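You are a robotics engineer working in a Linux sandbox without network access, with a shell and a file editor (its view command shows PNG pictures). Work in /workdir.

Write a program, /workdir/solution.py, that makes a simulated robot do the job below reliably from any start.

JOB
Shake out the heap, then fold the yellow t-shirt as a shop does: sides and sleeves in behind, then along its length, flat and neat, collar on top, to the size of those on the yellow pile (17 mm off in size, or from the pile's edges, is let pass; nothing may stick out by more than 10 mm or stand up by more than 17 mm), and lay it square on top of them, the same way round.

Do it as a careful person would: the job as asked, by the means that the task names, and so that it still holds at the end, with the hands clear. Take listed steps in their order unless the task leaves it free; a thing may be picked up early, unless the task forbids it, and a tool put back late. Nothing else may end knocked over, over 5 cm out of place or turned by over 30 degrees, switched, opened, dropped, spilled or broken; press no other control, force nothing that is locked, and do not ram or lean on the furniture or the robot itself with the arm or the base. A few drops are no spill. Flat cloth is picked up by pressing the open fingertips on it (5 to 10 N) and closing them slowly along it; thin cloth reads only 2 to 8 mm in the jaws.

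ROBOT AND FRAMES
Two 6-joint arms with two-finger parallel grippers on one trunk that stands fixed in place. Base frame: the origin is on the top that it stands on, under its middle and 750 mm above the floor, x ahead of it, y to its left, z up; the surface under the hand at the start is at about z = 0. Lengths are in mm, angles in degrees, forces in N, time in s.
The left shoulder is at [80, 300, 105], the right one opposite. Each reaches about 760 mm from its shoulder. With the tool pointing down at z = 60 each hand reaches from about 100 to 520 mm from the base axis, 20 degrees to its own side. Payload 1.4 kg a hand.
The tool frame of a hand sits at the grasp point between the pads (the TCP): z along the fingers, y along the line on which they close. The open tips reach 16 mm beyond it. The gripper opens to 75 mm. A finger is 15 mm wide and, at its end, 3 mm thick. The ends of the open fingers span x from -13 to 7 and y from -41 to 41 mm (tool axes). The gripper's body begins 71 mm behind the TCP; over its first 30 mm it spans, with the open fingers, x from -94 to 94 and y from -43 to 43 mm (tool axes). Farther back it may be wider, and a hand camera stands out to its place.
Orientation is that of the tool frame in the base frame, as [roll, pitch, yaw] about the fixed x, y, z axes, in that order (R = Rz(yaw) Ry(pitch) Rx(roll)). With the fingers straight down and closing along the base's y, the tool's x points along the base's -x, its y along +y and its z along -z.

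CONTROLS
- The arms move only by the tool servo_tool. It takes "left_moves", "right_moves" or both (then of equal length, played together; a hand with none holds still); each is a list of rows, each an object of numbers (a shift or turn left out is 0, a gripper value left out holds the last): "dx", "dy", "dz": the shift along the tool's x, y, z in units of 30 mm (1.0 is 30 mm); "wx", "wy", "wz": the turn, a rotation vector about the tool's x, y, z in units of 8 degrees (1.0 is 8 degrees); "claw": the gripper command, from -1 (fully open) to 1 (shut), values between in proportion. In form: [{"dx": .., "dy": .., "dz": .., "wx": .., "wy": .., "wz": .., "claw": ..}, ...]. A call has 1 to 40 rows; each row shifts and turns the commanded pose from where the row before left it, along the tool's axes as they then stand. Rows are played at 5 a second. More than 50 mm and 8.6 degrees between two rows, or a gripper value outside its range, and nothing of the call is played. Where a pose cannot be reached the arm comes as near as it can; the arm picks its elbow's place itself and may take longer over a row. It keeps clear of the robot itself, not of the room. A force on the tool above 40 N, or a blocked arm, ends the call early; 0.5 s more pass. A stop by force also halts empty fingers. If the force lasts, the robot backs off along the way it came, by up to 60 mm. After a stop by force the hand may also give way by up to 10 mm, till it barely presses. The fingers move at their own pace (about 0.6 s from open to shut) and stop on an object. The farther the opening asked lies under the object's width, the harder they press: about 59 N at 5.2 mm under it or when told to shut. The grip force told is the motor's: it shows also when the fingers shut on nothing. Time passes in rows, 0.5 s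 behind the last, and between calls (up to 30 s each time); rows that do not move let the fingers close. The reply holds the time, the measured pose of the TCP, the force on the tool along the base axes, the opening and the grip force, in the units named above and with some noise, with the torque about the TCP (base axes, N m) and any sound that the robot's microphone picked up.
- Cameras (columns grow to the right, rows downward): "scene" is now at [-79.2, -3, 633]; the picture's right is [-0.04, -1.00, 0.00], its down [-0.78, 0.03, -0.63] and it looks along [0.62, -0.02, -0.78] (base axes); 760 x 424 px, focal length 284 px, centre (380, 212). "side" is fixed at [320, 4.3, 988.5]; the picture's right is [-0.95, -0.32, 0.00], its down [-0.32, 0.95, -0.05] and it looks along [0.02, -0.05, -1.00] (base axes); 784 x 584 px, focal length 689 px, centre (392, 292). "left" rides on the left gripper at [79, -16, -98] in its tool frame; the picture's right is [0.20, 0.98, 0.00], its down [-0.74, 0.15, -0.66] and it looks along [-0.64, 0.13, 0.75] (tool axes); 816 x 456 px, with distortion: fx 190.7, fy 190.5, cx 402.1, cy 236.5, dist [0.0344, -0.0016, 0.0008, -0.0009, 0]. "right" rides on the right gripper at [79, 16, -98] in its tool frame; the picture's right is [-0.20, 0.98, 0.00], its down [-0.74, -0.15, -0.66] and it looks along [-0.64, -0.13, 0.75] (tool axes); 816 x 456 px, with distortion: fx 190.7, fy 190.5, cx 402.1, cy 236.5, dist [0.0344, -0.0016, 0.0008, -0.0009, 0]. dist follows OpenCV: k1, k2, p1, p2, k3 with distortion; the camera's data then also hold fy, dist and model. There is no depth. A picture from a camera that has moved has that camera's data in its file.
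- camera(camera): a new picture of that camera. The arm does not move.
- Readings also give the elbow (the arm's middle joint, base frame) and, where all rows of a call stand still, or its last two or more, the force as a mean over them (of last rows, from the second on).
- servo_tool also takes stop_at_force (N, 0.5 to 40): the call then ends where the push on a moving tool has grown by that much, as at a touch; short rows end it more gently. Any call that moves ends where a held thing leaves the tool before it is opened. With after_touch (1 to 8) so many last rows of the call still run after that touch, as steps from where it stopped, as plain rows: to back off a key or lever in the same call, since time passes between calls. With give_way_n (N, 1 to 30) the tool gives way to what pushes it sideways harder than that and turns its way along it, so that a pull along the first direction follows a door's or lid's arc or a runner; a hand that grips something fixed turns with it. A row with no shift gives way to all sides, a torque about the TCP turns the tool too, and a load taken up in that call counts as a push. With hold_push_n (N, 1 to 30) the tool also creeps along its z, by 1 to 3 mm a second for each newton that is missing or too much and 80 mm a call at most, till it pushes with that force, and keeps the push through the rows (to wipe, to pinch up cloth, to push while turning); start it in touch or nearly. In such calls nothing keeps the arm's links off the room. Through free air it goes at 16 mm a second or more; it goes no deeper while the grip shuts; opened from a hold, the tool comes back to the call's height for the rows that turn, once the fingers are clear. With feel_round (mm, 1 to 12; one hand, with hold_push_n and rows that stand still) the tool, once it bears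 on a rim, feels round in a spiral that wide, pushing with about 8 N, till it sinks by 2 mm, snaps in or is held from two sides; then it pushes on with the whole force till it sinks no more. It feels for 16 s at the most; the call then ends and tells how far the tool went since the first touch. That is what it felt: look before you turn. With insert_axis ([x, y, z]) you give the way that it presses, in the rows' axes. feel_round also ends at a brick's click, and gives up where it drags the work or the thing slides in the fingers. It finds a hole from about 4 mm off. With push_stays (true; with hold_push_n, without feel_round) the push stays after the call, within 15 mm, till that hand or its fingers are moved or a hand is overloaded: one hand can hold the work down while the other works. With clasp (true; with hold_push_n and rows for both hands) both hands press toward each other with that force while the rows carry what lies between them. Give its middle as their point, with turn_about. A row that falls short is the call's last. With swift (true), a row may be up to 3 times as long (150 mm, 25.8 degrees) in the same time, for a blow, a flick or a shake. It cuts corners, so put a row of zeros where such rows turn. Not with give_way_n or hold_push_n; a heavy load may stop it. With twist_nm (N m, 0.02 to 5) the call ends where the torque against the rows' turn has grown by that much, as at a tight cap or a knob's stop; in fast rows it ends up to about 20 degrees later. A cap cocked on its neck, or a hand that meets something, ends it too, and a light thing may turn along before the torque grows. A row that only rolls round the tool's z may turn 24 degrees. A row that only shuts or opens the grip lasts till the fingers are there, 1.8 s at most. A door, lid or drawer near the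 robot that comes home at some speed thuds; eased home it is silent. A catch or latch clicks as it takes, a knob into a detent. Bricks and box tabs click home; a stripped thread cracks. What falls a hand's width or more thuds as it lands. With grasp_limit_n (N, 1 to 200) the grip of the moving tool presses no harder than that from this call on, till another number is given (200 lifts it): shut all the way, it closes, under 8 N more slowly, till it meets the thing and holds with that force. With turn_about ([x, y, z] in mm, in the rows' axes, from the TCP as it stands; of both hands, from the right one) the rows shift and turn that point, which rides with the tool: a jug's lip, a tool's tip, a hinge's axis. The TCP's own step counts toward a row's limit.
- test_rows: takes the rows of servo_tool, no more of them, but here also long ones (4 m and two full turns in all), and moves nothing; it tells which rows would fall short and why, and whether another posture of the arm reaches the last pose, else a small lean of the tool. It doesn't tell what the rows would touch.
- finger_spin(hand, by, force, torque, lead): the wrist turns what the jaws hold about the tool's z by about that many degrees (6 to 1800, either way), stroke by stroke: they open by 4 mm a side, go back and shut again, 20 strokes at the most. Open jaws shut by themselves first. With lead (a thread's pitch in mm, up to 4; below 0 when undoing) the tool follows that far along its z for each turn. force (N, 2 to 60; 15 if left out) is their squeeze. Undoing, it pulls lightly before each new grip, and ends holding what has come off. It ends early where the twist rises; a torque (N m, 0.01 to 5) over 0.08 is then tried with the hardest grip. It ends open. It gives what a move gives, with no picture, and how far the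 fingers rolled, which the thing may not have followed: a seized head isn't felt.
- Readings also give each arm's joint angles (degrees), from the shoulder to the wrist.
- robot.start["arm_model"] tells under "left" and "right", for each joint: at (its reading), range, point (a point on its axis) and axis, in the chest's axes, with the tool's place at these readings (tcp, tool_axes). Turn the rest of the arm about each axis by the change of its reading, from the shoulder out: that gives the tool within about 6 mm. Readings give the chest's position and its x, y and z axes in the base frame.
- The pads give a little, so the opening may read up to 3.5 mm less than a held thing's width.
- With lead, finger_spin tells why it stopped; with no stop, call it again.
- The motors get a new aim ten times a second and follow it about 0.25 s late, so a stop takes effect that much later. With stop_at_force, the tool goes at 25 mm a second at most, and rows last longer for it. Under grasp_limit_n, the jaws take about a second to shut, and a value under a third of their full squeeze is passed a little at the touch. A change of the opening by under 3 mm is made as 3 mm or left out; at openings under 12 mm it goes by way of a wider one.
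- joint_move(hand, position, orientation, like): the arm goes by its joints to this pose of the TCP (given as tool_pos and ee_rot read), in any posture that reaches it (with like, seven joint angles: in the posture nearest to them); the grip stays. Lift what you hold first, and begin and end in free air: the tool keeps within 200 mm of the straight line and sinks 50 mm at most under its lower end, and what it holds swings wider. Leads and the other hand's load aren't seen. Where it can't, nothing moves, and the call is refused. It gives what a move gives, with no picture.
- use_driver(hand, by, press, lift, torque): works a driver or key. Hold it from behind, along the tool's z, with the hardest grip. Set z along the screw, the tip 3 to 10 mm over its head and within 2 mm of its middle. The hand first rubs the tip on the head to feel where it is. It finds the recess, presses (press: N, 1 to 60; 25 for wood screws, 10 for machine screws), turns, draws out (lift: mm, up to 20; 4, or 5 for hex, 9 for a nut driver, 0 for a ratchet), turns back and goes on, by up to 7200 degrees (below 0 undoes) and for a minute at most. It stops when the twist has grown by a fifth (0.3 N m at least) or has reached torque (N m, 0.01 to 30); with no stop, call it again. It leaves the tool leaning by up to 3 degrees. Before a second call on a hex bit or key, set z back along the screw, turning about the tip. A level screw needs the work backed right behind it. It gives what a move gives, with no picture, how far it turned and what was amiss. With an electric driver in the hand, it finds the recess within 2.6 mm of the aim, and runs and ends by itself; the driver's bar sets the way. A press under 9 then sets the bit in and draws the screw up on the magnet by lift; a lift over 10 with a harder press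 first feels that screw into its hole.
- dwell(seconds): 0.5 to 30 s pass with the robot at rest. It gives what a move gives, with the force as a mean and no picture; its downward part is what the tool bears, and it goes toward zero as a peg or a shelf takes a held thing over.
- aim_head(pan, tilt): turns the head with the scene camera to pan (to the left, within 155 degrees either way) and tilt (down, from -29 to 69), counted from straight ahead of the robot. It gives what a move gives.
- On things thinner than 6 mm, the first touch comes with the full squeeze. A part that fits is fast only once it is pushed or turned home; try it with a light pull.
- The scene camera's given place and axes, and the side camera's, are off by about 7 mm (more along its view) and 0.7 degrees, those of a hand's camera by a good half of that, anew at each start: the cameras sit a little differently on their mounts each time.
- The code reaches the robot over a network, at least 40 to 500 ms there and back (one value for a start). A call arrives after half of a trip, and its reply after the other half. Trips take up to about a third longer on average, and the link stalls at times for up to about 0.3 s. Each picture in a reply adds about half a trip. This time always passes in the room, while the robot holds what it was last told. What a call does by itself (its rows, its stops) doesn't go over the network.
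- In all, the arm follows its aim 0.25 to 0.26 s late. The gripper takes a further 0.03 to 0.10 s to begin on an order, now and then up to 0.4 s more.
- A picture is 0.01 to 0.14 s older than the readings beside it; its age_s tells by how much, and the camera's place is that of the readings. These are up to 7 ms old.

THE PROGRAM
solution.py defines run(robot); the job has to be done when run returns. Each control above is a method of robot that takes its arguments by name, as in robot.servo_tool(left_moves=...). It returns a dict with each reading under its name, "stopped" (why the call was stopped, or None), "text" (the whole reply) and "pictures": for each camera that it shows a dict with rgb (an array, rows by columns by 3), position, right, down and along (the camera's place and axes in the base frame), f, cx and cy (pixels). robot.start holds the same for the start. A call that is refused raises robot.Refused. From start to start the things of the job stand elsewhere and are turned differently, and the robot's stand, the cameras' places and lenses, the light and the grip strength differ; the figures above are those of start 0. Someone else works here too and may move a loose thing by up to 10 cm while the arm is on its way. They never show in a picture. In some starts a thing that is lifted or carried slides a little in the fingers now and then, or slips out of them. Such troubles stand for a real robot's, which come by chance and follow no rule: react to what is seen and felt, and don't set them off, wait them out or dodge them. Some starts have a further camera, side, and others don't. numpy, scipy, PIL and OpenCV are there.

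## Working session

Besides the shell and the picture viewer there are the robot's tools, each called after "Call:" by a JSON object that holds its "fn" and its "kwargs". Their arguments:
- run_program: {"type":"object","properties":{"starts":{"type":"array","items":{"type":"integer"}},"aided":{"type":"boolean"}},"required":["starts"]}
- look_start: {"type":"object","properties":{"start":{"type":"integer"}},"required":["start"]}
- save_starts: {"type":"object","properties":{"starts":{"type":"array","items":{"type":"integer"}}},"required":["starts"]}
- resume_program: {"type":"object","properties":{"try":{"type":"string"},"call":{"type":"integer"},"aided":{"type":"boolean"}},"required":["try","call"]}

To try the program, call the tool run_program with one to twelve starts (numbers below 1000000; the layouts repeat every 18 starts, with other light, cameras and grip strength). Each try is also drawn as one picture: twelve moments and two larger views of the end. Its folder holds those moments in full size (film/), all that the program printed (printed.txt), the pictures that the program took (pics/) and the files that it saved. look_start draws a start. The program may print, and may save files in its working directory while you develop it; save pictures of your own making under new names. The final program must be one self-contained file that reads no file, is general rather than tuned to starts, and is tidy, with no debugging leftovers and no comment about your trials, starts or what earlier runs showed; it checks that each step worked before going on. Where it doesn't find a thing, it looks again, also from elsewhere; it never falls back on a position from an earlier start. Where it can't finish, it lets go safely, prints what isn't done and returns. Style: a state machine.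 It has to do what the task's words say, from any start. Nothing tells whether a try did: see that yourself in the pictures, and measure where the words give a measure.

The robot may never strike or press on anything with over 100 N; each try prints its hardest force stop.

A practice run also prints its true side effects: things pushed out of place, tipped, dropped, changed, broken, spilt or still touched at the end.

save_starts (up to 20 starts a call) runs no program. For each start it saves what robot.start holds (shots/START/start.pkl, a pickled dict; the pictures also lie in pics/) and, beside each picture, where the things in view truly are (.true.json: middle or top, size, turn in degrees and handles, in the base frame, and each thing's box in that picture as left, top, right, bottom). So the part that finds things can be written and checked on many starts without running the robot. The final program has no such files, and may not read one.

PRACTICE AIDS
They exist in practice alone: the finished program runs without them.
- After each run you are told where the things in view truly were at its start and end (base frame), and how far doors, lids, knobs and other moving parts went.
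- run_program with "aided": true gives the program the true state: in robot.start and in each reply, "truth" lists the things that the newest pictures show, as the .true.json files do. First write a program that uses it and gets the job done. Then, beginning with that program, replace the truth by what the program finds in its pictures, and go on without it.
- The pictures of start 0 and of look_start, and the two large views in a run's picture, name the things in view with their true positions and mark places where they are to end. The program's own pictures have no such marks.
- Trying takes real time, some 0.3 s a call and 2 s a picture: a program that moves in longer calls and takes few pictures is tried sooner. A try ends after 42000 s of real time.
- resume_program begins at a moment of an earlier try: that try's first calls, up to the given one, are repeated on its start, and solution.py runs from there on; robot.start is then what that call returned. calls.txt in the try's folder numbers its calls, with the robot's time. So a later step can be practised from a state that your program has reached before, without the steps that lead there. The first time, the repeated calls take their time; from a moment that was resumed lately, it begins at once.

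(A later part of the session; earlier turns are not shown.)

```bash
cd /workdir && ls && cat src/a_arm.py && cat src/b_motion.py
```

```text
__pycache__
dev.py
devx.py
fake.py
fitballs.py
kin.py
last.py
montage.py
pics
probe.py
runs
shots
show.py
slots
solution.py
src
start0
stereo.py
v
vis.py
"""Shakes out a heaped t-shirt, folds it as a shop does and lays it on the pile of folded ones."""
import cv2
import numpy as np
from scipy import ndimage, optimize
from scipy.spatial.transform import Rotation

# ------------------------------------------------------------------ geometry

UP = np.array([0.0, 0.0, 1.0])


def unit(v):
    v = np.asarray(v, float)
    return v / np.maximum(np.linalg.norm(v, axis=-1, keepdims=True), 1e-9)


def direction(degrees):
    return np.array([np.cos(np.radians(degrees)), np.sin(np.radians(degrees))])


def bearing(v):
    return float(np.degrees(np.arctan2(v[1], v[0])))


def wrap(degrees):
    return (degrees + 180.0) % 360.0 - 180.0


def at(xy, z):
    return np.array([xy[0], xy[1], z], float)


def turn2(degrees):
    c, s = direction(degrees)
    return np.array([[c, -s], [s, c]])


def rotation(vectors):
    """Rotation matrices for an array of rotation vectors in degrees."""
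    vectors = np.asarray(vectors, float)
    return Rotation.from_rotvec(vectors.reshape(-1, 3), degrees=True).as_matrix().reshape(vectors.shape + (3,))


def rotation_vector(matrices):
    return Rotation.from_matrix(matrices).as_rotvec(degrees=True)


def attitude(heading, lean=0.0, toward=None):
    """A hand's attitude: the swing of its fingertips from straight down (x, y), and its heading.

    The fingers close across the heading, and the hand's camera rides behind it."""
    return np.append(lean * direction(heading if toward is None else toward), heading)


def tool_frame(swing, heading):
    nil = np.zeros_like(swing[..., 0])
    lean = rotation(np.stack([swing[..., 1], -swing[..., 0], nil], -1))
    return lean @ (rotation(np.asarray(heading)[..., None] * UP) * [-1, 1, -1])


def attitude_of(frame):
    z = frame[:, 2]
    swing = unit(z[:2]) * np.degrees(np.arccos(np.clip(-z[2], -1, 1)))
    return np.append(swing, bearing(-tool_frame(swing, 0.0).T[0] @ frame[:, :2] * [-1, -1]))


# ------------------------------------------------------------------ the arms

HANDS = ("left", "right")
SIDE = {"left": 1.0, "right": -1.0}
OTHER = {"left": "right", "right": "left"}
UPPER_ARM, FOREARM, FOREARM_BEND, WRIST, HAND, HAND_OFFSET = 264.0, 252.2, 13.8, 74.0, 166.3, 44.0
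JOINT_RANGE = np.array([[-148, 148], [-88, 118], [2, 175], [-88, 88], [-88, 88], [-118, 118]], float)
TIP = 16.0
# Balls (x, y, z, radius) that cover the gripper and its camera, in the left tool's frame.
HAND_BALLS = np.array([[-4, 0, 8, 10], [-8, 53, -36, 11], [-12, -52, -28, 14], [-82, 46, -57, 11],
                       [-85, -51, -60, 12], [-45, 0, -140, 30], [90, -20, -103, 10], [29, -10, -120, 8]], float)
# Radii of the balls on the wrist, its motor, the forearm's end, the forearm, the elbow and the upper arm.
ARM_RADII = np.array([41, 41, 56, 30, 46, 62, 43, 43], float)
BALL_RADII = np.concatenate([HAND_BALLS[:, 3], ARM_RADII])


def shoulder(hand):
    return np.array([60.0, 300.0 * SIDE[hand], 105.0])


def solve_arm(hand, pos, rot):
    """For arrays of tool poses: the room left to the joint limits, and the balls that cover the arm."""
    x, z = rot[..., 0], rot[..., 2]
    base = shoulder(hand)
    wrist = pos - HAND * z - HAND_OFFSET * x
    w = wrist - base
    out = unit(w * [1, 1, 0])
    across = np.stack([-out[..., 1], out[..., 0], out[..., 2]], -1)
    pitch = np.arctan2((z * out).sum(-1), z[..., 2])
    pitch = np.where(pitch < -np.pi / 2, pitch + 2 * np.pi, pitch)
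    sin, cos = np.sin(pitch)[..., None], np.cos(pitch)[..., None]
    r = (w * out).sum(-1) - 20.0 - WRIST * sin[..., 0]
    h = w[..., 2] - WRIST * cos[..., 0]
    span = np.hypot(r, h)
    bend = np.arccos(np.clip((span ** 2 - UPPER_ARM ** 2 - FOREARM ** 2) / (2 * UPPER_ARM * FOREARM), -1, 1))
    lift = np.arctan2(r, h) - np.arctan2(FOREARM * np.sin(bend), UPPER_ARM + FOREARM * np.cos(bend))
    unrolled = cos * out - sin * UP
    roll = np.arctan2((np.cross(unrolled, x) * z).sum(-1), (unrolled * x).sum(-1))
    joints = np.degrees(np.stack([np.arctan2(out[..., 1], out[..., 0]), lift, bend, pitch - lift - bend,
                                  np.arcsin(np.clip((z * across).sum(-1), -1, 1)), roll], -1))
    joints += [0, 0, FOREARM_BEND, -FOREARM_BEND, 0, 0]
    slack = np.minimum(joints - JOINT_RANGE[:, 0], JOINT_RANGE[:, 1] - joints).min(-1)
    slack = np.minimum(slack, (UPPER_ARM + FOREARM - span) / 2)
    root = base + 20.0 * out
    elbow = root + UPPER_ARM * (np.sin(lift)[..., None] * out + np.cos(lift)[..., None] * UP)
    knuckle = wrist - WRIST * (sin * out + cos * UP)
    local = HAND_BALLS[:, :3] * [1, SIDE[hand], 1]
    on_hand = pos[..., None, :] + local @ np.swapaxes(rot, -1, -2)
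    on_arm = np.stack([wrist, wrist - 62 * unrolled, knuckle, (2 * knuckle + elbow) / 3, (knuckle + 2 * elbow) / 3,
                       elbow, (2 * elbow + root) / 3, (elbow + 2 * root) / 3], -2)
    return slack, np.concatenate([on_hand, on_arm], -2)


def body_gap(hand, balls):
    """Distance of an arm from the head's post, the arms' bases and plates, and its own upper arm."""
    n = len(HAND_BALLS)
    x, y, z = balls[..., 0], balls[..., 1], balls[..., 2]
    post = np.minimum(np.hypot(x + 0.3 * z, y) - 34, np.sqrt(x * x + y * y + np.maximum(z - 71, 0) ** 2) - 48)
    ahead, above = (x - 60) ** 2, np.maximum(z - 95, 0) ** 2
    plates = np.sqrt(ahead + np.maximum(abs(abs(y) - 300) - 87, 0) ** 2 + z * z) - 68
    other = np.sqrt(ahead + (y + 300 * SIDE[hand]) ** 2 + above) - 73
    own = np.sqrt(ahead + (y - 300 * SIDE[hand]) ** 2 + above) - 73
    gap = (np.minimum(post, other) - BALL_RADII).min(-1)
    gap = np.minimum(gap, (np.minimum(own, plates) - BALL_RADII)[..., :n + 3].min(-1))
    return np.minimum(gap, ball_gap(balls[..., :n, :], balls[..., -3:, :], BALL_RADII[:n], BALL_RADII[-3:]))


def ball_gap(a, b, radii_a=BALL_RADII, radii_b=BALL_RADII):
    square = (a * a).sum(-1)[..., :, None] + (b * b).sum(-1)[..., None, :] - 2 * a @ np.swapaxes(b, -1, -2)
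    return (np.sqrt(np.maximum(square, 0)) - radii_a[:, None] - radii_b).min((-1, -2))


# ------------------------------------------------------------------ moving

OPEN_GAP = 75.0
EXTRA_LEAN = np.arange(-30.0, 116.0, 5.0)
EXTRA_TWIST = np.arange(-48.0, 49.0, 8.0)
SLACK_WANTED, GAP_WANTED = 7.0, 18.0


class Trouble(Exception):
    """A step did not work; the state machine looks afresh."""


class Goal:
    """Where a hand is to be at the end of a leg. What is None stays; a firm attitude is not to be bent."""

    def __init__(self, pos=None, att=None, gap=None, firm=False):
        self.pos, self.att, self.gap, self.firm = pos, att, gap, firm


class Leg:
    """A straight piece of a move, for one or both hands, at so many mm a row."""

    def __init__(self, goals, pace=46.0, rows=1):
        self.goals, self.pace, self.rows = goals, pace, rows


def radial(hand, pos):
    return unit(np.asarray(pos)[..., :2] - shoulder(hand)[:2])


class Arms:
    """Plans and plays moves in the base frame, and keeps track of the commanded poses."""

    def __init__(self, robot):
        self.robot = robot
        self.reading = robot.start
        self.pos, self.att = {}, {}
        self.gap = {hand: OPEN_GAP if self.opening(hand) > 20 else 0.0 for hand in HANDS}
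        self.walls = []
        for hand in HANDS:
            self.adopt_reading(hand)

    def tcp(self, hand):
        return np.array(self.reading[hand + "_tool_pos"], float)

    def frame(self, hand):
        return Rotation.from_euler("xyz", self.reading[hand + "_ee_rot"], degrees=True).as_matrix()

    def opening(self, hand):
        return self.reading[hand + "_finger_gap"]

    def balls(self, hand):
        return solve_arm(hand, self.tcp(hand), self.frame(hand))[1]

    def adopt_reading(self, hand):
        self.pos[hand], self.att[hand] = self.tcp(hand), attitude_of(self.frame(hand))

    def strain(self, hand, pos, frame, other=None):
        """How far poses fall short of the wanted room to the joint limits, the robot and the room; 0 is fine."""
        slack, balls = solve_arm(hand, pos, frame)
        gap = body_gap(hand, balls)
        if other is not None:
            gap = np.minimum(gap, ball_gap(balls, other))
        gap = np.minimum(gap, (balls[..., 3:, 2] - BALL_RADII[3:]).min(-1))
        for normal, offset in self.walls:
            gap = np.minimum(gap, (offset - balls[..., :2] @ normal - BALL_RADII).min(-1))
        return np.maximum(np.maximum((SLACK_WANTED - slack) / SLACK_WANTED, (GAP_WANTED - gap) / GAP_WANTED), 0)

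    def goal(self, hand, pos, heading=None, lean=0.0, gap=None, aside=0.0):
        """A goal with the least forward lean, from the given one on, that leaves the arm clear."""
        heading = bearing(radial(hand, pos)) if heading is None else heading
        leans = np.arange(lean, 125, 2.5)
        swings = leans[:, None] * direction(heading) + aside * direction(heading + 90)
        strain = self.strain(hand, pos, tool_frame(swings, np.full(len(leans), heading)))
        return Goal(pos, np.append(swings[np.argmin(strain + 1e-4 * leans)], heading), gap)

    def sample(self, legs, start):
        """Cuts legs into short steps: for each hand the positions, the attitudes wished and their firmness."""
        hands = [hand for hand in HANDS if any(hand in leg.goals for leg in legs)]
        track = {hand: [np.concatenate([*start[hand], [1.0]])] for hand in hands}
        ends = []
        for leg in legs:
            last, new = {hand: track[hand][-1] for hand in hands}, {}
            for hand in hands:
                goal = leg.goals.get(hand, Goal(firm=last[hand][6] > 0))
                new[hand] = np.concatenate([last[hand][:3] if goal.pos is None else goal.pos,
                                            last[hand][3:6] if goal.att is None else goal.att, [float(goal.firm)]])
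                was, now = (bearing(radial(hand, row[:3])) for row in (last[hand], new[hand]))
                new[hand][5] = last[hand][5] + wrap(now - was) + wrap(new[hand][5] - now) - wrap(last[hand][5] - was)
            steps = int(max(max(np.linalg.norm(new[hand][:3] - last[hand][:3]) / 14,
                                np.linalg.norm(new[hand][3:6] - last[hand][3:6]) / 7) for hand in hands)) + 1
            for hand in hands:
                rows = np.linspace(last[hand], new[hand], steps + 1)[1:]
                rows[:-1, 6] = min(last[hand][6], new[hand][6]) if len(ends) else 0.0
                track[hand].extend(rows)
            ends.append(len(track[hands[0]]) - 1)
        return {hand: np.array(rows) for hand, rows in track.items()}, ends

    def ease(self, hand, track, other):
        """Leans and twists the hand along a track, as little as will keep the arm clear."""
        pos, att = track[:, :3], track[:, 3:6]
        if self.strain(hand, pos, tool_frame(att[:, :2], att[:, 2]), other)[1:].max() == 0:
            return att
        out = radial(hand, pos)
        swing = att[:, None, None, :2] + EXTRA_LEAN[:, None, None] * out[:, None, None, :]
        frames = tool_frame(swing, att[:, None, None, 2] + EXTRA_TWIST).astype(np.float32)
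        strain = self.strain(hand, pos[:, None, None, :], frames, None if other is None else other[:, None, None])
        bent = (EXTRA_LEAN[:, None] / 40) ** 2 + (EXTRA_TWIST / 25) ** 2
        cost = 40 * strain + 60 * strain ** 2 + bent * (1 + 3000 * track[:, 6, None, None])
        total, moves = cost[0] + 1e6 * bent, []
        shifts = [(i, j) for i in (0, -1, 1) for j in (0, -1, 1)]
        for step_cost in cost[1:]:
            padded = np.pad(total, 1, constant_values=1e12)
            options = np.stack([padded[1 + i:1 + i + bent.shape[0], 1 + j:1 + j + bent.shape[1]]
                                + 0.3 * (abs(i) + abs(j)) for i, j in shifts])
            moves.append(options.argmin(0))
            total = options.min(0) + step_cost
        cells = [np.array(np.unravel_index(total.argmin(), total.shape))]
        for move in moves[::-1]:
            cells.append(cells[-1] + shifts[move[tuple(cells[-1])]])
        cells = np.array(cells[::-1])
        extra = np.stack([EXTRA_LEAN[cells[:, 0]], EXTRA_TWIST[cells[:, 1]]], -1)
        loose = np.flatnonzero(track[:-1, 6] == 0)
        extra[loose] = (extra[loose - 1] + 2 * extra[loose] + extra[loose + 1]) / 4
        return att + np.column_stack([extra[:, :1] * out, extra[:, 1]])

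    def plan(self, legs, start=None):
        """Returns the tracks of the hands that move, the steps at which the legs end, and the worst strain."""
        start = start or {hand: (self.pos[hand], self.att[hand]) for hand in HANDS}
        tracks, ends = self.sample(legs, start)

        def arm_along(hand):
            if hand not in tracks:
                pos, att = start[hand]
                return np.repeat(solve_arm(hand, pos, tool_frame(att[:2], att[2]))[1][None], ends[-1] + 1, 0)
            track = tracks[hand]
            return solve_arm(hand, track[:, :3], tool_frame(track[:, 3:5], track[:, 5]))[1]

        for order, hand in enumerate(tracks):
            other = None if order == 0 and len(tracks) == 2 else arm_along(OTHER[hand])
            tracks[hand][:, 3:6] = self.ease(hand, tracks[hand], other)
        worst = 0.0
        for hand, track in tracks.items():
            strain = self.strain(hand, track[:, :3], tool_frame(track[:, 3:5], track[:, 5]), arm_along(OTHER[hand]))
            worst = max(worst, float(np.where(strain > strain[0], strain, np.minimum(strain, 0.9))[1:].max()))
        return tracks, ends, worst

    def move(self, legs, **options):
        tracks, ends, strain = self.plan(legs)
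        if strain > 1.3:
            raise Trouble("no clear way for the arm")
        rows = {hand: [] for hand in tracks}
        first = 0
        for leg, last in zip(legs, ends):
            effort = np.max([np.maximum(np.linalg.norm(np.diff(track[first:last + 1, :3], axis=0), axis=1) / leg.pace,
                                        np.linalg.norm(np.diff(track[first:last + 1, 3:6], axis=0), axis=1) / 8.2)
                             for track in tracks.values()], 0)
            clock = np.concatenate([[0], np.cumsum(effort + 1e-6)])
            count = max(leg.rows, int(np.ceil(clock[-1] - 1e-3)))
            for hand, track in tracks.items():
                goal = leg.goals.get(hand, Goal())
                gaps = np.linspace(self.gap[hand], self.gap[hand] if goal.gap is None else goal.gap, count + 1)[1:]
                for moment, gap in zip(np.linspace(0, clock[-1], count + 1)[1:], gaps):
                    pose = np.array([np.interp(moment, clock, track[first:last + 1, k]) for k in range(6)])
                    rows[hand].append(self.row_to(hand, pose[:3], pose[3:], gap))
            first = last
        self.play(rows, **options)

    def row_to(self, hand, pos, att, gap):
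        frame = tool_frame(self.att[hand][:2], self.att[hand][2])
        shift = frame.T @ (pos - self.pos[hand]) / 30.0
        turn = rotation_vector(frame.T @ tool_frame(att[:2], att[2])) / 8.0
        self.pos[hand], self.att[hand], self.gap[hand] = pos, att, gap
        values = [*shift, *turn, 1.0 - 2.0 * gap / OPEN_GAP]
        return {key: float(value) for key, value in zip(("dx", "dy", "dz", "wx", "wy", "wz", "claw"), values)}

    def play(self, rows, **options):
        count = len(next(iter(rows.values())))
        for first in range(0, count, 40):
            moves = {hand + "_moves": part[first:first + 40] for hand, part in rows.items()}
            self.reading = self.robot.servo_tool(**moves, **options)
            if self.reading["stopped"]:
                break
        pressing = {hand: self.pos[hand][2] < self.tcp(hand)[2] and self.pos[hand][2] < 70 for hand in rows}
        astray = [hand for hand in rows
                  if np.linalg.norm(self.tcp(hand) - self.pos[hand]) > (45 if pressing[hand] else 28)]
        if self.reading["stopped"] or astray:
            for hand in rows:
                self.adopt_reading(hand)
                self.gap[hand] = self.opening(hand) if self.opening(hand) > 18 else 0.0
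            raise Trouble("a move ended short of its goal")
```

```bash
cd /workdir && cat src/c_vision.py
```

```text
# ------------------------------------------------------------------ seeing

PILE_TOP, RIM_TOP, TRAY_MARGIN = 46.0, 22.0, 25.0


class Frame:
    """A place on the table with a heading: u runs along the heading, v to its left."""

    def __init__(self, origin, heading=0.0):
        self.origin, self.heading = np.array(origin[:2], float), float(heading)

    def place(self, uv):
        return self.origin + np.asarray(uv, float) @ turn2(self.heading).T

    def local(self, xy):
        return (np.asarray(xy, float)[..., :2] - self.origin) @ turn2(self.heading)

    def point(self, u, v, z):
        return at(self.place([u, v]), z)

    def moved(self, u, v, turn=0.0):
        return Frame(self.place([u, v]), self.heading + turn)

    def box(self, half_length, half_width):
        return self.place(np.array([[1, 1], [1, -1], [-1, -1], [-1, 1]]) * [half_length, half_width])


def raster(first, second, step):
    return np.stack(np.meshgrid(np.arange(*first, step), np.arange(*second, step), indexing="ij"), -1)


def raised(xy, z):
    return np.concatenate([xy, np.broadcast_to(z, xy.shape[:-1])[..., None]], -1)


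def pieces(mask, least=1):
    """The connected pieces of a mask, the largest first."""
    labels, _ = ndimage.label(mask)
    sizes = np.bincount(labels.ravel())[1:]
    return [labels == k + 1 for k in np.argsort(-sizes)[:8] if sizes[k] >= least]


class View:
    """A picture, sorted by colour into yellow cloth (with its print), wood and dark things."""

    def __init__(self, picture):
        self.picture = picture
        self.position = np.array(picture["position"], float)
        self.axes = np.array([picture["right"], picture["down"], picture["along"]], float)
        rgb = cv2.GaussianBlur(picture["rgb"][..., :3].astype(np.float32), (0, 0), 0.7) + 6
        warmth, redness = np.log(rgb[..., 0] / rgb[..., 2]), np.log(rgb[..., 0] / rgb[..., 1])
        self.light = rgb.mean(-1)
        vivid = warmth[warmth > 0.85]
        level = np.clip(np.median(vivid) - 0.33, 0.6, 0.9) if vivid.size > 300 else 0.72
        yellow = ndimage.binary_opening((warmth > level) & (redness < 0.6 * warmth), np.ones((2, 2)))
        self.wood = (warmth > level - 0.55) & (warmth < level - 0.1) & (redness < 0.3 * warmth + 0.04)
        self.dark = (warmth < level - 0.45) & (self.light < 0.62 * np.median(self.light[self.wood | yellow]))
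        self.ink = ((warmth < level - 1.15) | (redness > np.maximum(0.6, 0.75 * warmth))) & (self.light > 20)
        holes, _ = ndimage.label(ndimage.binary_fill_holes(yellow) & ~yellow)
        self.print = np.isin(holes, np.setdiff1d(holes[self.ink], 0))
        self.cloth = yellow | self.print

    def pixels(self, points):
        p = self.picture
        x, y, z = np.moveaxis((points - self.position) @ self.axes.T, -1, 0)
        x, y = x / np.maximum(z, 1e-3), y / np.maximum(z, 1e-3)
        k1, k2, p1, p2, k3 = p["dist"] if p.get("dist") is not None else np.zeros(5)
        r2 = np.minimum(x * x + y * y, 9.0)
        scale = 1 + r2 * (k1 + r2 * (k2 + r2 * k3))
        u = p["cx"] + p["f"] * (x * scale + 2 * p1 * x * y + p2 * (r2 + 2 * x * x))
        v = p["cy"] + (p.get("fy") or p["f"]) * (y * scale + p1 * (r2 + 2 * y * y) + 2 * p2 * x * y)
        return np.where((z > 1)[..., None], np.clip(np.stack([u, v], -1) - 0.5, -9e3, 9e3), -9e3).astype(np.float32)

    def sample(self, image, points):
        return cv2.remap(image.astype(np.float32), self.pixels(points), None, cv2.INTER_LINEAR)

    def shows(self, mask, points):
        return self.sample(mask, points) > 0.5

    def covers(self, points):
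        return self.shows(np.ones_like(self.light), points)

    def ignore(self, points):
        """Takes no cloth from the part of the picture that these points span."""
        if ((points - self.position) @ self.axes[2]).min() > 20:
            spanned = np.zeros(self.light.shape, np.uint8)
            cv2.fillConvexPoly(spanned, cv2.convexHull(np.round(self.pixels(points)).astype(np.int32)), 1)
            self.cloth, self.print = self.cloth & (spanned == 0), self.print & (spanned == 0)


class Shape:
    """A silhouette as a mask on a raster, with ways to measure its outline."""

    def __init__(self, mask, grid, marked=None):
        self.mask, self.grid = mask, grid
        self.step = grid[1, 0, 0] - grid[0, 0, 0]
        self.points = grid[mask]
        self.area = len(self.points) * self.step ** 2
        self.marks = grid[mask & marked] if marked is not None else grid[:0, 0]
        self.print_area = len(self.marks) * self.step ** 2

    def extent(self, axis):
        return self.points[:, axis].min(), self.points[:, axis].max()

    def tip(self, way, depth=4.0):
        """The point that lies farthest in a direction."""
        along = self.points @ unit(way)
        outer = self.points[along > along.max() - depth]
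        middle = outer[np.argmin(np.linalg.norm(outer - np.median(outer, 0), axis=1))]
        return middle + (along.max() - middle @ unit(way)) * unit(way)

    def border(self, axis, sign, low, high):
        """The outermost points along an axis, for the stretch of the other axis from low to high."""
        mask, grid = (self.mask, self.grid) if axis == 1 else (self.mask.T, self.grid.swapaxes(0, 1))
        mask, grid = (mask[:, ::-1], grid[:, ::-1]) if sign > 0 else (mask, grid)
        lines = np.flatnonzero(mask.any(1) & (grid[:, 0, 1 - axis] >= low) & (grid[:, 0, 1 - axis] <= high))
        if len(lines) < 3:
            raise Trouble("an edge is not where it was expected")
        return grid[lines, mask[lines].argmax(1)] + sign * self.step / 2 * np.eye(2)[axis]

    def edge(self, axis, sign, low, high):
        """A straight edge: its place at the middle of the stretch, and its slope."""
        points = self.border(axis, sign, low, high)
        along, across = points[:, 1 - axis] - (low + high) / 2, points[:, axis]
        half = len(points) // 2
        slope = np.median((across[-half:] - across[:half]) / (along[-half:] - along[:half]))
        return float(np.median(across - slope * along)), float(slope)


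def lying(view, frame, u_range, v_range, heights=(4.0,), step=2.0):
    """The largest piece of cloth in a part of a frame; of a thick thing, what shows at all the heights."""
    grid = raster(u_range, v_range, step)
    mask = np.all([view.shows(view.cloth, raised(frame.place(grid), z)) for z in heights], 0)
    found = pieces(mask, 3000 / step ** 2)
    if not found:
        raise Trouble("no cloth is seen on the table")
    return Shape(found[0], grid, view.shows(view.print, raised(frame.place(grid), max(heights))))


def hanging(view, frame, v_range, top):
    """The cloth that hangs in the upright plane u = 0 of a frame, as v and height."""
    grid = raster(v_range, (-40.0, top), 3.0)
    points = raised(frame.place(grid[..., :1] * [0, 1]), grid[..., 1])
    found = [piece for piece in pieces(view.shows(view.cloth, points), 400) if grid[piece][:, 1].max() > top - 90]
    if not found:
        raise Trouble("no cloth hangs from the hand")
    return Shape(found[0], grid, view.shows(view.print, points))


def table_edges(views):
    """The four edges of the table top, each as its outward normal and its distance from the origin."""
    grid = raster((-900.0, 900.0), (-900.0, 900.0), 6.0)
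    radius, floor = np.linalg.norm(grid, axis=-1), raised(grid, 0.0)
    seen = np.any([view.covers(floor) for view in views], 0) & (radius < 900)
    wood = ndimage.binary_opening(np.any([view.shows(view.wood, floor) for view in views], 0) & seen, np.ones((5, 5)))
    top = np.any([piece & (radius[piece].min() < 480) for piece in pieces(wood, 300)] + [radius < 20], 0)
    rim = top & ~ndimage.binary_erosion(top) & ndimage.binary_erosion(seen, iterations=3)
    if rim.sum() < 100:
        raise Trouble("the table top is not seen")

    def edge_along(heading):
        inner, outer = np.percentile(grid[top][::5] @ direction(heading), [93, 100])
        counts, bins = np.histogram(grid[rim] @ direction(heading), np.arange(inner, outer + 16, 4))
        counts = np.convolve(counts, [1, 1, 1], "same")
        return counts.max(), bins[counts.argmax()] + 5 if counts.max() > 25 else outer

    heading = max(np.arange(-60.0, 30.0), key=lambda angle: sum(edge_along(angle + 90 * k)[0] ** 2 for k in range(4)))
    return [(direction(heading + 90 * k), float(edge_along(heading + 90 * k)[1])) for k in range(4)]


class Folded:
    """A folded shirt: its frame (at its middle, heading from the collar to the fold), length and width."""

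    def __init__(self, view, frame, heights):
        for _ in range(3):
            shape = lying(view, frame, (-170, 170), (-150, 150), heights, 1.5)
            (near, far), (right, left) = shape.extent(0), shape.extent(1)
            middle = (left + right) / 2
            sides = [shape.edge(1, sign, 0.7 * near + 0.3 * far, 0.1 * near + 0.9 * far) for sign in (1, -1)]
            fold = shape.edge(0, 1, middle - 0.33 * (left - right), middle + 0.33 * (left - right))
            self.length, self.width = fold[0] - near, sides[0][0] - sides[1][0]
            turn = np.degrees(np.arctan((sides[0][1] + sides[1][1] - fold[1]) / 3))
            frame = frame.moved((fold[0] + near) / 2, (sides[0][0] + sides[1][0]) / 2, turn)
        self.frame, self.shape = frame, shape


def pile_guess(view):
    """The rough frame of the yellow pile: the piece of cloth with a print on it and a dark tray round it."""
    grid = raster((0.0, 760.0), (-760.0, 760.0), 4.0)
    cloth = view.shows(view.cloth, raised(grid, PILE_TOP - 4)) & view.shows(view.cloth, raised(grid, RIM_TOP))
    dark, marked = view.shows(view.dark, raised(grid, RIM_TOP)), view.shows(view.print, raised(grid, PILE_TOP))
    for piece in pieces(cloth, 25000 / 16):
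        away = ndimage.distance_transform_edt(~piece) * 4
        if dark[(away > 6) & (away < 18)].mean() > 0.35 and (piece & marked).sum() > 80:
            middle, _, angle = cv2.minAreaRect(grid[piece].astype(np.float32))
            fold_way = bearing(grid[piece & marked].mean(0) - middle)
            return Frame(middle, fold_way + wrap(4 * (angle - fold_way)) / 4)
    return None
```

```bash
cd /workdir && cat src/d_skills.py && cat devx.py && cat solution.py
```

```text
# ------------------------------------------------------------------ skills

PRESSED, RIM_LEAN = 1.0, 16.0


class Spot:
    """A place to pinch, as the head's camera sees it, with the hand's attitude and opening."""

    def __init__(self, xy, att, gap):
        self.xy, self.att, self.gap = np.asarray(xy, float), att, gap


class Skills:
    """Looking, pinching, shaking, laying down and sliding the tray."""

    def __init__(self, robot):
        self.robot, self.arms = robot, Arms(robot)
        self.head = None
        self.work = Frame((0, 0))
        self.edges = []
        self.pile = self.pile_size = None
        self.offset = {hand: np.zeros(2) for hand in HANDS}

    # Looking

    def picture(self, camera):
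        return View(self.robot.camera(camera=camera)["pictures"][camera])

    def look(self, pan, tilt):
        if self.head != (round(pan), tilt):
            self.head = (round(pan), tilt)
            self.arms.reading = self.robot.aim_head(pan=self.head[0], tilt=tilt)
        return self.picture("scene")

    def look_at_shirt(self, tilt=57):
        view = self.look(bearing(self.work.place([400, 0])), tilt)
        corners = self.pile.box(*self.pile_size / 2 + 12)
        view.ignore(np.concatenate([raised(corners, 0.0), raised(corners, PILE_TOP)]))
        return view

    def look_at_hanging(self, hands):
        middle = np.mean([self.arms.tcp(hand) for hand in hands], 0)
        return hanging(self.look_at_shirt(45), Frame(middle, self.work.heading), (-240.0, 240.0), middle[2])

    def room_on_table(self, xy):
        return min(offset - np.max(np.asarray(xy) @ normal) for normal, offset in self.edges)

    def behind_fingers(self, hand, view, points):
        frame, tcp = self.arms.frame(hand), self.arms.tcp(hand)
        eye, rays = (view.position - tcp) @ frame, (points - view.position) @ frame
        crossing = eye + rays * ((7.0 - eye[0]) / np.minimum(rays[..., 0], -1e-3))[..., None]
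        out, back = abs(crossing[..., 1]) - self.arms.opening(hand) / 2, TIP - crossing[..., 2]
        return (back > -7) & (out < 9 + 0.8 * back) & ((out > -7 - 0.1 * back) | (back > 50))

    def match(self, hand, scene, xy, z):
        """Matches the cloth round a place in the hand's picture to the head's, and keeps the offset between them."""
        view, step, reach = self.picture(hand), 1.5, 22
        wide = raster(*[(-(40 + reach) * step, (40.5 + reach) * step)] * 2, step)
        near, shifts = wide[reach:-reach, reach:-reach], wide[40:-40, 40:-40]
        points = raised(xy + self.offset[hand] + near, z)
        weight = np.exp(-(near ** 2).sum(-1) / (2 * 33.0 ** 2))
        weight *= view.covers(points) & ~self.behind_fingers(hand, view, points)
        seen = (2 * view.sample(view.cloth, points) - 1) * weight / max(weight.sum(), 1.0)
        expected = 2 * scene.sample(scene.cloth, raised(xy + wide, z)) - 1
        score = cv2.matchTemplate(expected.astype(np.float32), seen.astype(np.float32), cv2.TM_CCORR)
        best = np.unravel_index(np.argmax(score - 0.05 * (shifts ** 2).sum(-1) / 20.0 ** 2), score.shape)
        if score[best] < 0.6 or abs(shifts[best]).max() > (reach - 1) * step:
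            raise Trouble("the cloth is no longer where it was seen")
        self.offset[hand] = self.offset[hand] - shifts[best]

    # Handling cloth

    def rest(self, hands=HANDS, high=False):
        return {hand: self.arms.goal(hand, np.array([270, SIDE[hand] * 320, 400.0] if high and hand == "right" else
                                                    [330, SIDE[hand] * 320, 230.0]), lean=30) for hand in hands}

    def shifted(self, hands, by, gap=None):
        return {hand: Goal(self.arms.pos[hand] + by, gap=gap) for hand in hands}

    def abreast(self, u, half, z, lean):
        return Leg({hand: self.arms.goal(hand, self.work.point(u, SIDE[hand] * half, z), lean=lean) for hand in HANDS})

    def over(self, spots, z, gap=None, **pace):
        return Leg({hand: Goal(at(spot.xy + self.offset[hand], z), spot.att, spot.gap if gap is None else gap, True)
                    for hand, spot in spots.items()}, **pace)

    def sight(self, spots, scene, hover, level):
        """Brings the hands over their spots and has their cameras check them."""
        self.arms.move([Leg({hand: Goal(at(spot.xy + self.offset[hand], hover + 45), spot.att, spot.gap)
                             for hand, spot in spots.items()}), self.over(spots, hover)])
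        for hand, spot in spots.items():
            self.match(hand, scene, spot.xy, level)

    def pinch(self, spots, scene, hover=48.0, level=4.0):
        self.sight(spots, scene, hover, level)
        self.arms.move([self.over(spots, hover - 18, pace=22), self.over(spots, PRESSED, pace=15),
                        self.over(spots, PRESSED, gap=0.0, rows=2)])
        self.check_grip(spots)

    def check_grip(self, hands):
        if min(self.arms.opening(hand) for hand in hands) < 0.7:
            raise Trouble("the fingers hold no cloth")

    def release(self, hands, gap=30.0, rise=65.0):
        return [Leg({hand: Goal(gap=gap) for hand in hands}), Leg(self.shifted(hands, rise * UP))]

    def shake(self, hands, stroke=100.0, times=2):
        arms = self.arms
        tops = {hand: arms.pos[hand].copy() for hand in hands}
        arms.play({hand: [arms.row_to(hand, tops[hand] - drop * UP, arms.att[hand], 0.0)
                          for drop in (stroke, 0.0) * times] for hand in hands}, swift=True)
        self.check_grip(hands)

    def tauten(self, limit, step=16.0):
        """Parts the hands till the cloth between them pulls; returns half of its span."""
        def half(place):
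            return (self.work.local(place("left"))[1] - self.work.local(place("right"))[1]) / 2

        def part(by):
            way = at(direction(self.work.heading + 90), 0.0)
            self.arms.move([Leg({hand: Goal(self.arms.pos[hand] + SIDE[hand] * by * way) for hand in HANDS})])

        while half(self.arms.pos.get) - half(self.arms.tcp) < 7 and half(self.arms.pos.get) < limit:
            part(step)
        strain = half(self.arms.pos.get) - half(self.arms.tcp)
        if strain > 13:
            part(7 - strain)
        self.check_grip(HANDS)
        return half(self.arms.tcp)

    def let_go(self):
        """Lowers what is held to the middle of the table, opens the hands and withdraws them."""
        arms = self.arms
        aloft = [hand for hand in HANDS if arms.gap[hand] == 0 and arms.opening(hand) > 0.7 and arms.pos[hand][2] > 110]
        idle = [hand for hand in HANDS if hand not in aloft]
        steps = [lambda: self.release(idle) + [Leg(self.rest(idle))]] * bool(idle)
        if aloft:
            spread = 130.0 * (len(aloft) - 1)
            steps.append(lambda: [Leg({hand: arms.goal(hand, self.work.point(330, SIDE[hand] * spread, 150), lean=20)
                                       for hand in aloft})])
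            steps.append(lambda: self.release(aloft) + [Leg(self.rest(aloft))])
        for legs in steps:
            try:
                arms.move(legs(), grasp_limit_n=200)
            except Trouble:
                arms.move([Leg({hand: Goal(gap=40.0) for hand in idle or aloft})])

    # The tray

    def find_pile(self):
        """Finds the bare pile: where it was last, or else anywhere on the table."""
        self.arms.move([Leg(self.rest(high=True))])
        pans = [] if self.pile is None else [bearing(self.pile.origin + [80, 0])]
        for pan in pans + [-35, 0, 35, -70, 70]:
            view = self.look(pan, 54)
            guess = pile_guess(view)
            if guess is not None and view.covers(raised(guess.box(150, 125), RIM_TOP)).all():
                found = Folded(view, guess, (PILE_TOP - 6, RIM_TOP))
                self.pile = found.frame
                return view, found
        raise Trouble("the yellow pile is not seen")

    def rim_goal(self, pile, z, out=0.0, gap=None):
        place = pile.point(0, -self.pile_size[1] / 2 - TRAY_MARGIN - out, z)
        att = self.arms.goal("right", at(place, max(z, 70)), pile.heading, aside=RIM_LEAN).att
        return {"right": Goal(place, att, gap, z < 70)}

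    def slide_tray(self, target):
        """Takes the tray by the middle of its right rim and slides it till the pile is at the target."""
        arms, pile = self.arms, Frame(self.pile.origin + self.offset["right"], self.pile.heading)
        arms.move([Leg(self.rim_goal(pile, 150, 10, 22.0)), Leg(self.rim_goal(pile, 66, 6))])
        view = self.picture("right")
        rim = pile.moved(0, -self.pile_size[1] / 2 - TRAY_MARGIN)
        grid = raster((-70.0, -5.0), (-45.0, 45.0), 1.0)
        tray = pieces(view.shows(view.dark, raised(rim.place(grid), RIM_TOP)), 300)
        if not tray:
            raise Trouble("the tray's rim is not where it was seen")
        across, _ = Shape(tray[0], grid).edge(1, -1, -70, -5)
        if across < -40:
            raise Trouble("the tray's rim is not where it was seen")
        pile = pile.moved(0, across + 2)
        target = Frame(target.origin + pile.origin - self.pile.origin, target.heading)
        arms.move([Leg(self.rim_goal(pile, 50, 3)), Leg(self.rim_goal(pile, 25, 3), pace=9)])
        if arms.tcp("right")[2] > 33:
            raise Trouble("a finger came down on the tray's rim")
        arms.move([Leg(self.rim_goal(pile, 25, 0, 0.0), rows=2)], grasp_limit_n=25)
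        self.check_grip(["right"])
        arms.move([Leg(self.rim_goal(target, 26), pace=18)])
        arms.move([Leg(self.rim_goal(target, 26, 2, 16.0)), Leg(self.rim_goal(target, 60, 10), pace=20),
                   Leg(self.rim_goal(target, 150, 20))], grasp_limit_n=200)
        self.pile = Frame(target.origin - pile.origin + self.pile.origin, target.heading)
import time, os, builtins, glob, pickle, traceback
for _f in sorted(glob.glob('/workdir/src/[a-z]_*.py')): exec(compile(open(_f).read(),_f,'exec'))
np.set_printoptions(precision=1, suppress=True, linewidth=200)
def log(*a):
    with open('log.txt','a') as f: builtins.print(*a,file=f)
def variant(): return int(os.getcwd().split('start')[-1].split('_')[0])
def I(v): return np.round(v).astype(int).tolist()
class Spy:
    """logs every call of the robot"""
    def __init__(s,robot): s._r=robot; s.start=robot.start; s.Refused=robot.Refused; s.t0=time.time(); s.truth=robot.start.get('truth'); s.tag=''; s.arms=None; s.n=0; s.cpu=0; s.t=0
    def thing(s,name):
        for t in s.truth or []:
            if t['name']==name: return t
    def shirt(s): return s.thing('yellow t-shirt')
    def __getattr__(s,name):
        f=getattr(s._r,name)
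        def g(**k):
            cpu=time.process_time()-s.cpu; r=f(**k); s.n+=1; s.cpu=time.process_time(); s.t=r.get('t',s.t)
            if r.get('truth'): s.truth=r['truth']
            o=f" #{s.n} [{time.time()-s.t0:.0f}s t={r.get('t','')}] {'' if name=='servo_tool' else name} {k.get('camera','')}{s.tag} {r['stopped'] or ''}"; s.tag=''
            if name=='servo_tool':
                for h in HANDS:
                    if h+'_moves' in k:
                        p=np.array(r[h+'_tool_pos']); o+=f" | {h[0]}{len(k[h+'_moves'])} {I(p)}"+(f" e{I(p-s.arms.pos[h])} a{I(s.arms.att[h])}" if s.arms else '')+f" F{I(r[h+'_wrist_force'])} g{r[h+'_finger_gap']}/{r[h+'_grip_force']:.0f}"
                ex=[l for l in r['text'].split('\n') if not l.startswith(('t:','left_','right_','chest','head pan','left joints allow','right joints allow'))]
                if ex: o+="\n   >> "+" / ".join(ex)[:400]
            t=s.shirt()
            if t and name=='camera' and k['camera'] in ('scene','side'): o+=f" {I(t['own_corners'])} n{I(t['neck'])} open {t['lies_open']} top {t['top_z']}"
            log(o.replace(', ',',')); return r
        return g
def slot(n):
    """a distinct number for each of the runs started together"""
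    for i in range(n):
        try:
            os.close(os.open(f'/workdir/slots/{i}',os.O_CREAT|os.O_EXCL)); return i
        except FileExistsError: pass
    return 0
exec(open('/workdir/devx.py').read())
def run(robot):
    r=Spy(robot); j=Skills(r); r.arms=j.arms
    def truth(tag):
        T=r.thing('stock tray'); P=r.thing('folded yellow t-shirt')
        if T and P: log(f"= {tag} tray {T['centre'][:2]} {T['yaw']-90} pile {P['centre'][:2]} {P['yaw']-90} tilt {T['tilt']} | seen {I(j.pile.origin)} {j.pile.heading:.1f} size {F.length:.0f} {F.width:.0f}")
    j.edges=table_edges([j.look(p,52) for p in (45,0,-45)]); log('= edges',[(round(bearing(n)),round(o)) for n,o in j.edges])
    j.arms.walls=[e for e in j.edges if e[0][0]<0.5]
    try:
        v,F=j.find_pile(); truth('home'); home=j.pile; j.pile_size=np.array([222,180.])
        for name,t in (('park',Frame((310,-390))),('place',Frame((395,-220))),('back',home)):
            if name=='place' and r.shirt()['centre'][1]<15: t=Frame((395,-330))
            j.slide_tray(t); v,F=j.find_pile(); truth(name)
    except Trouble as e: log('= TROUBLE',e); j.let_go()
```

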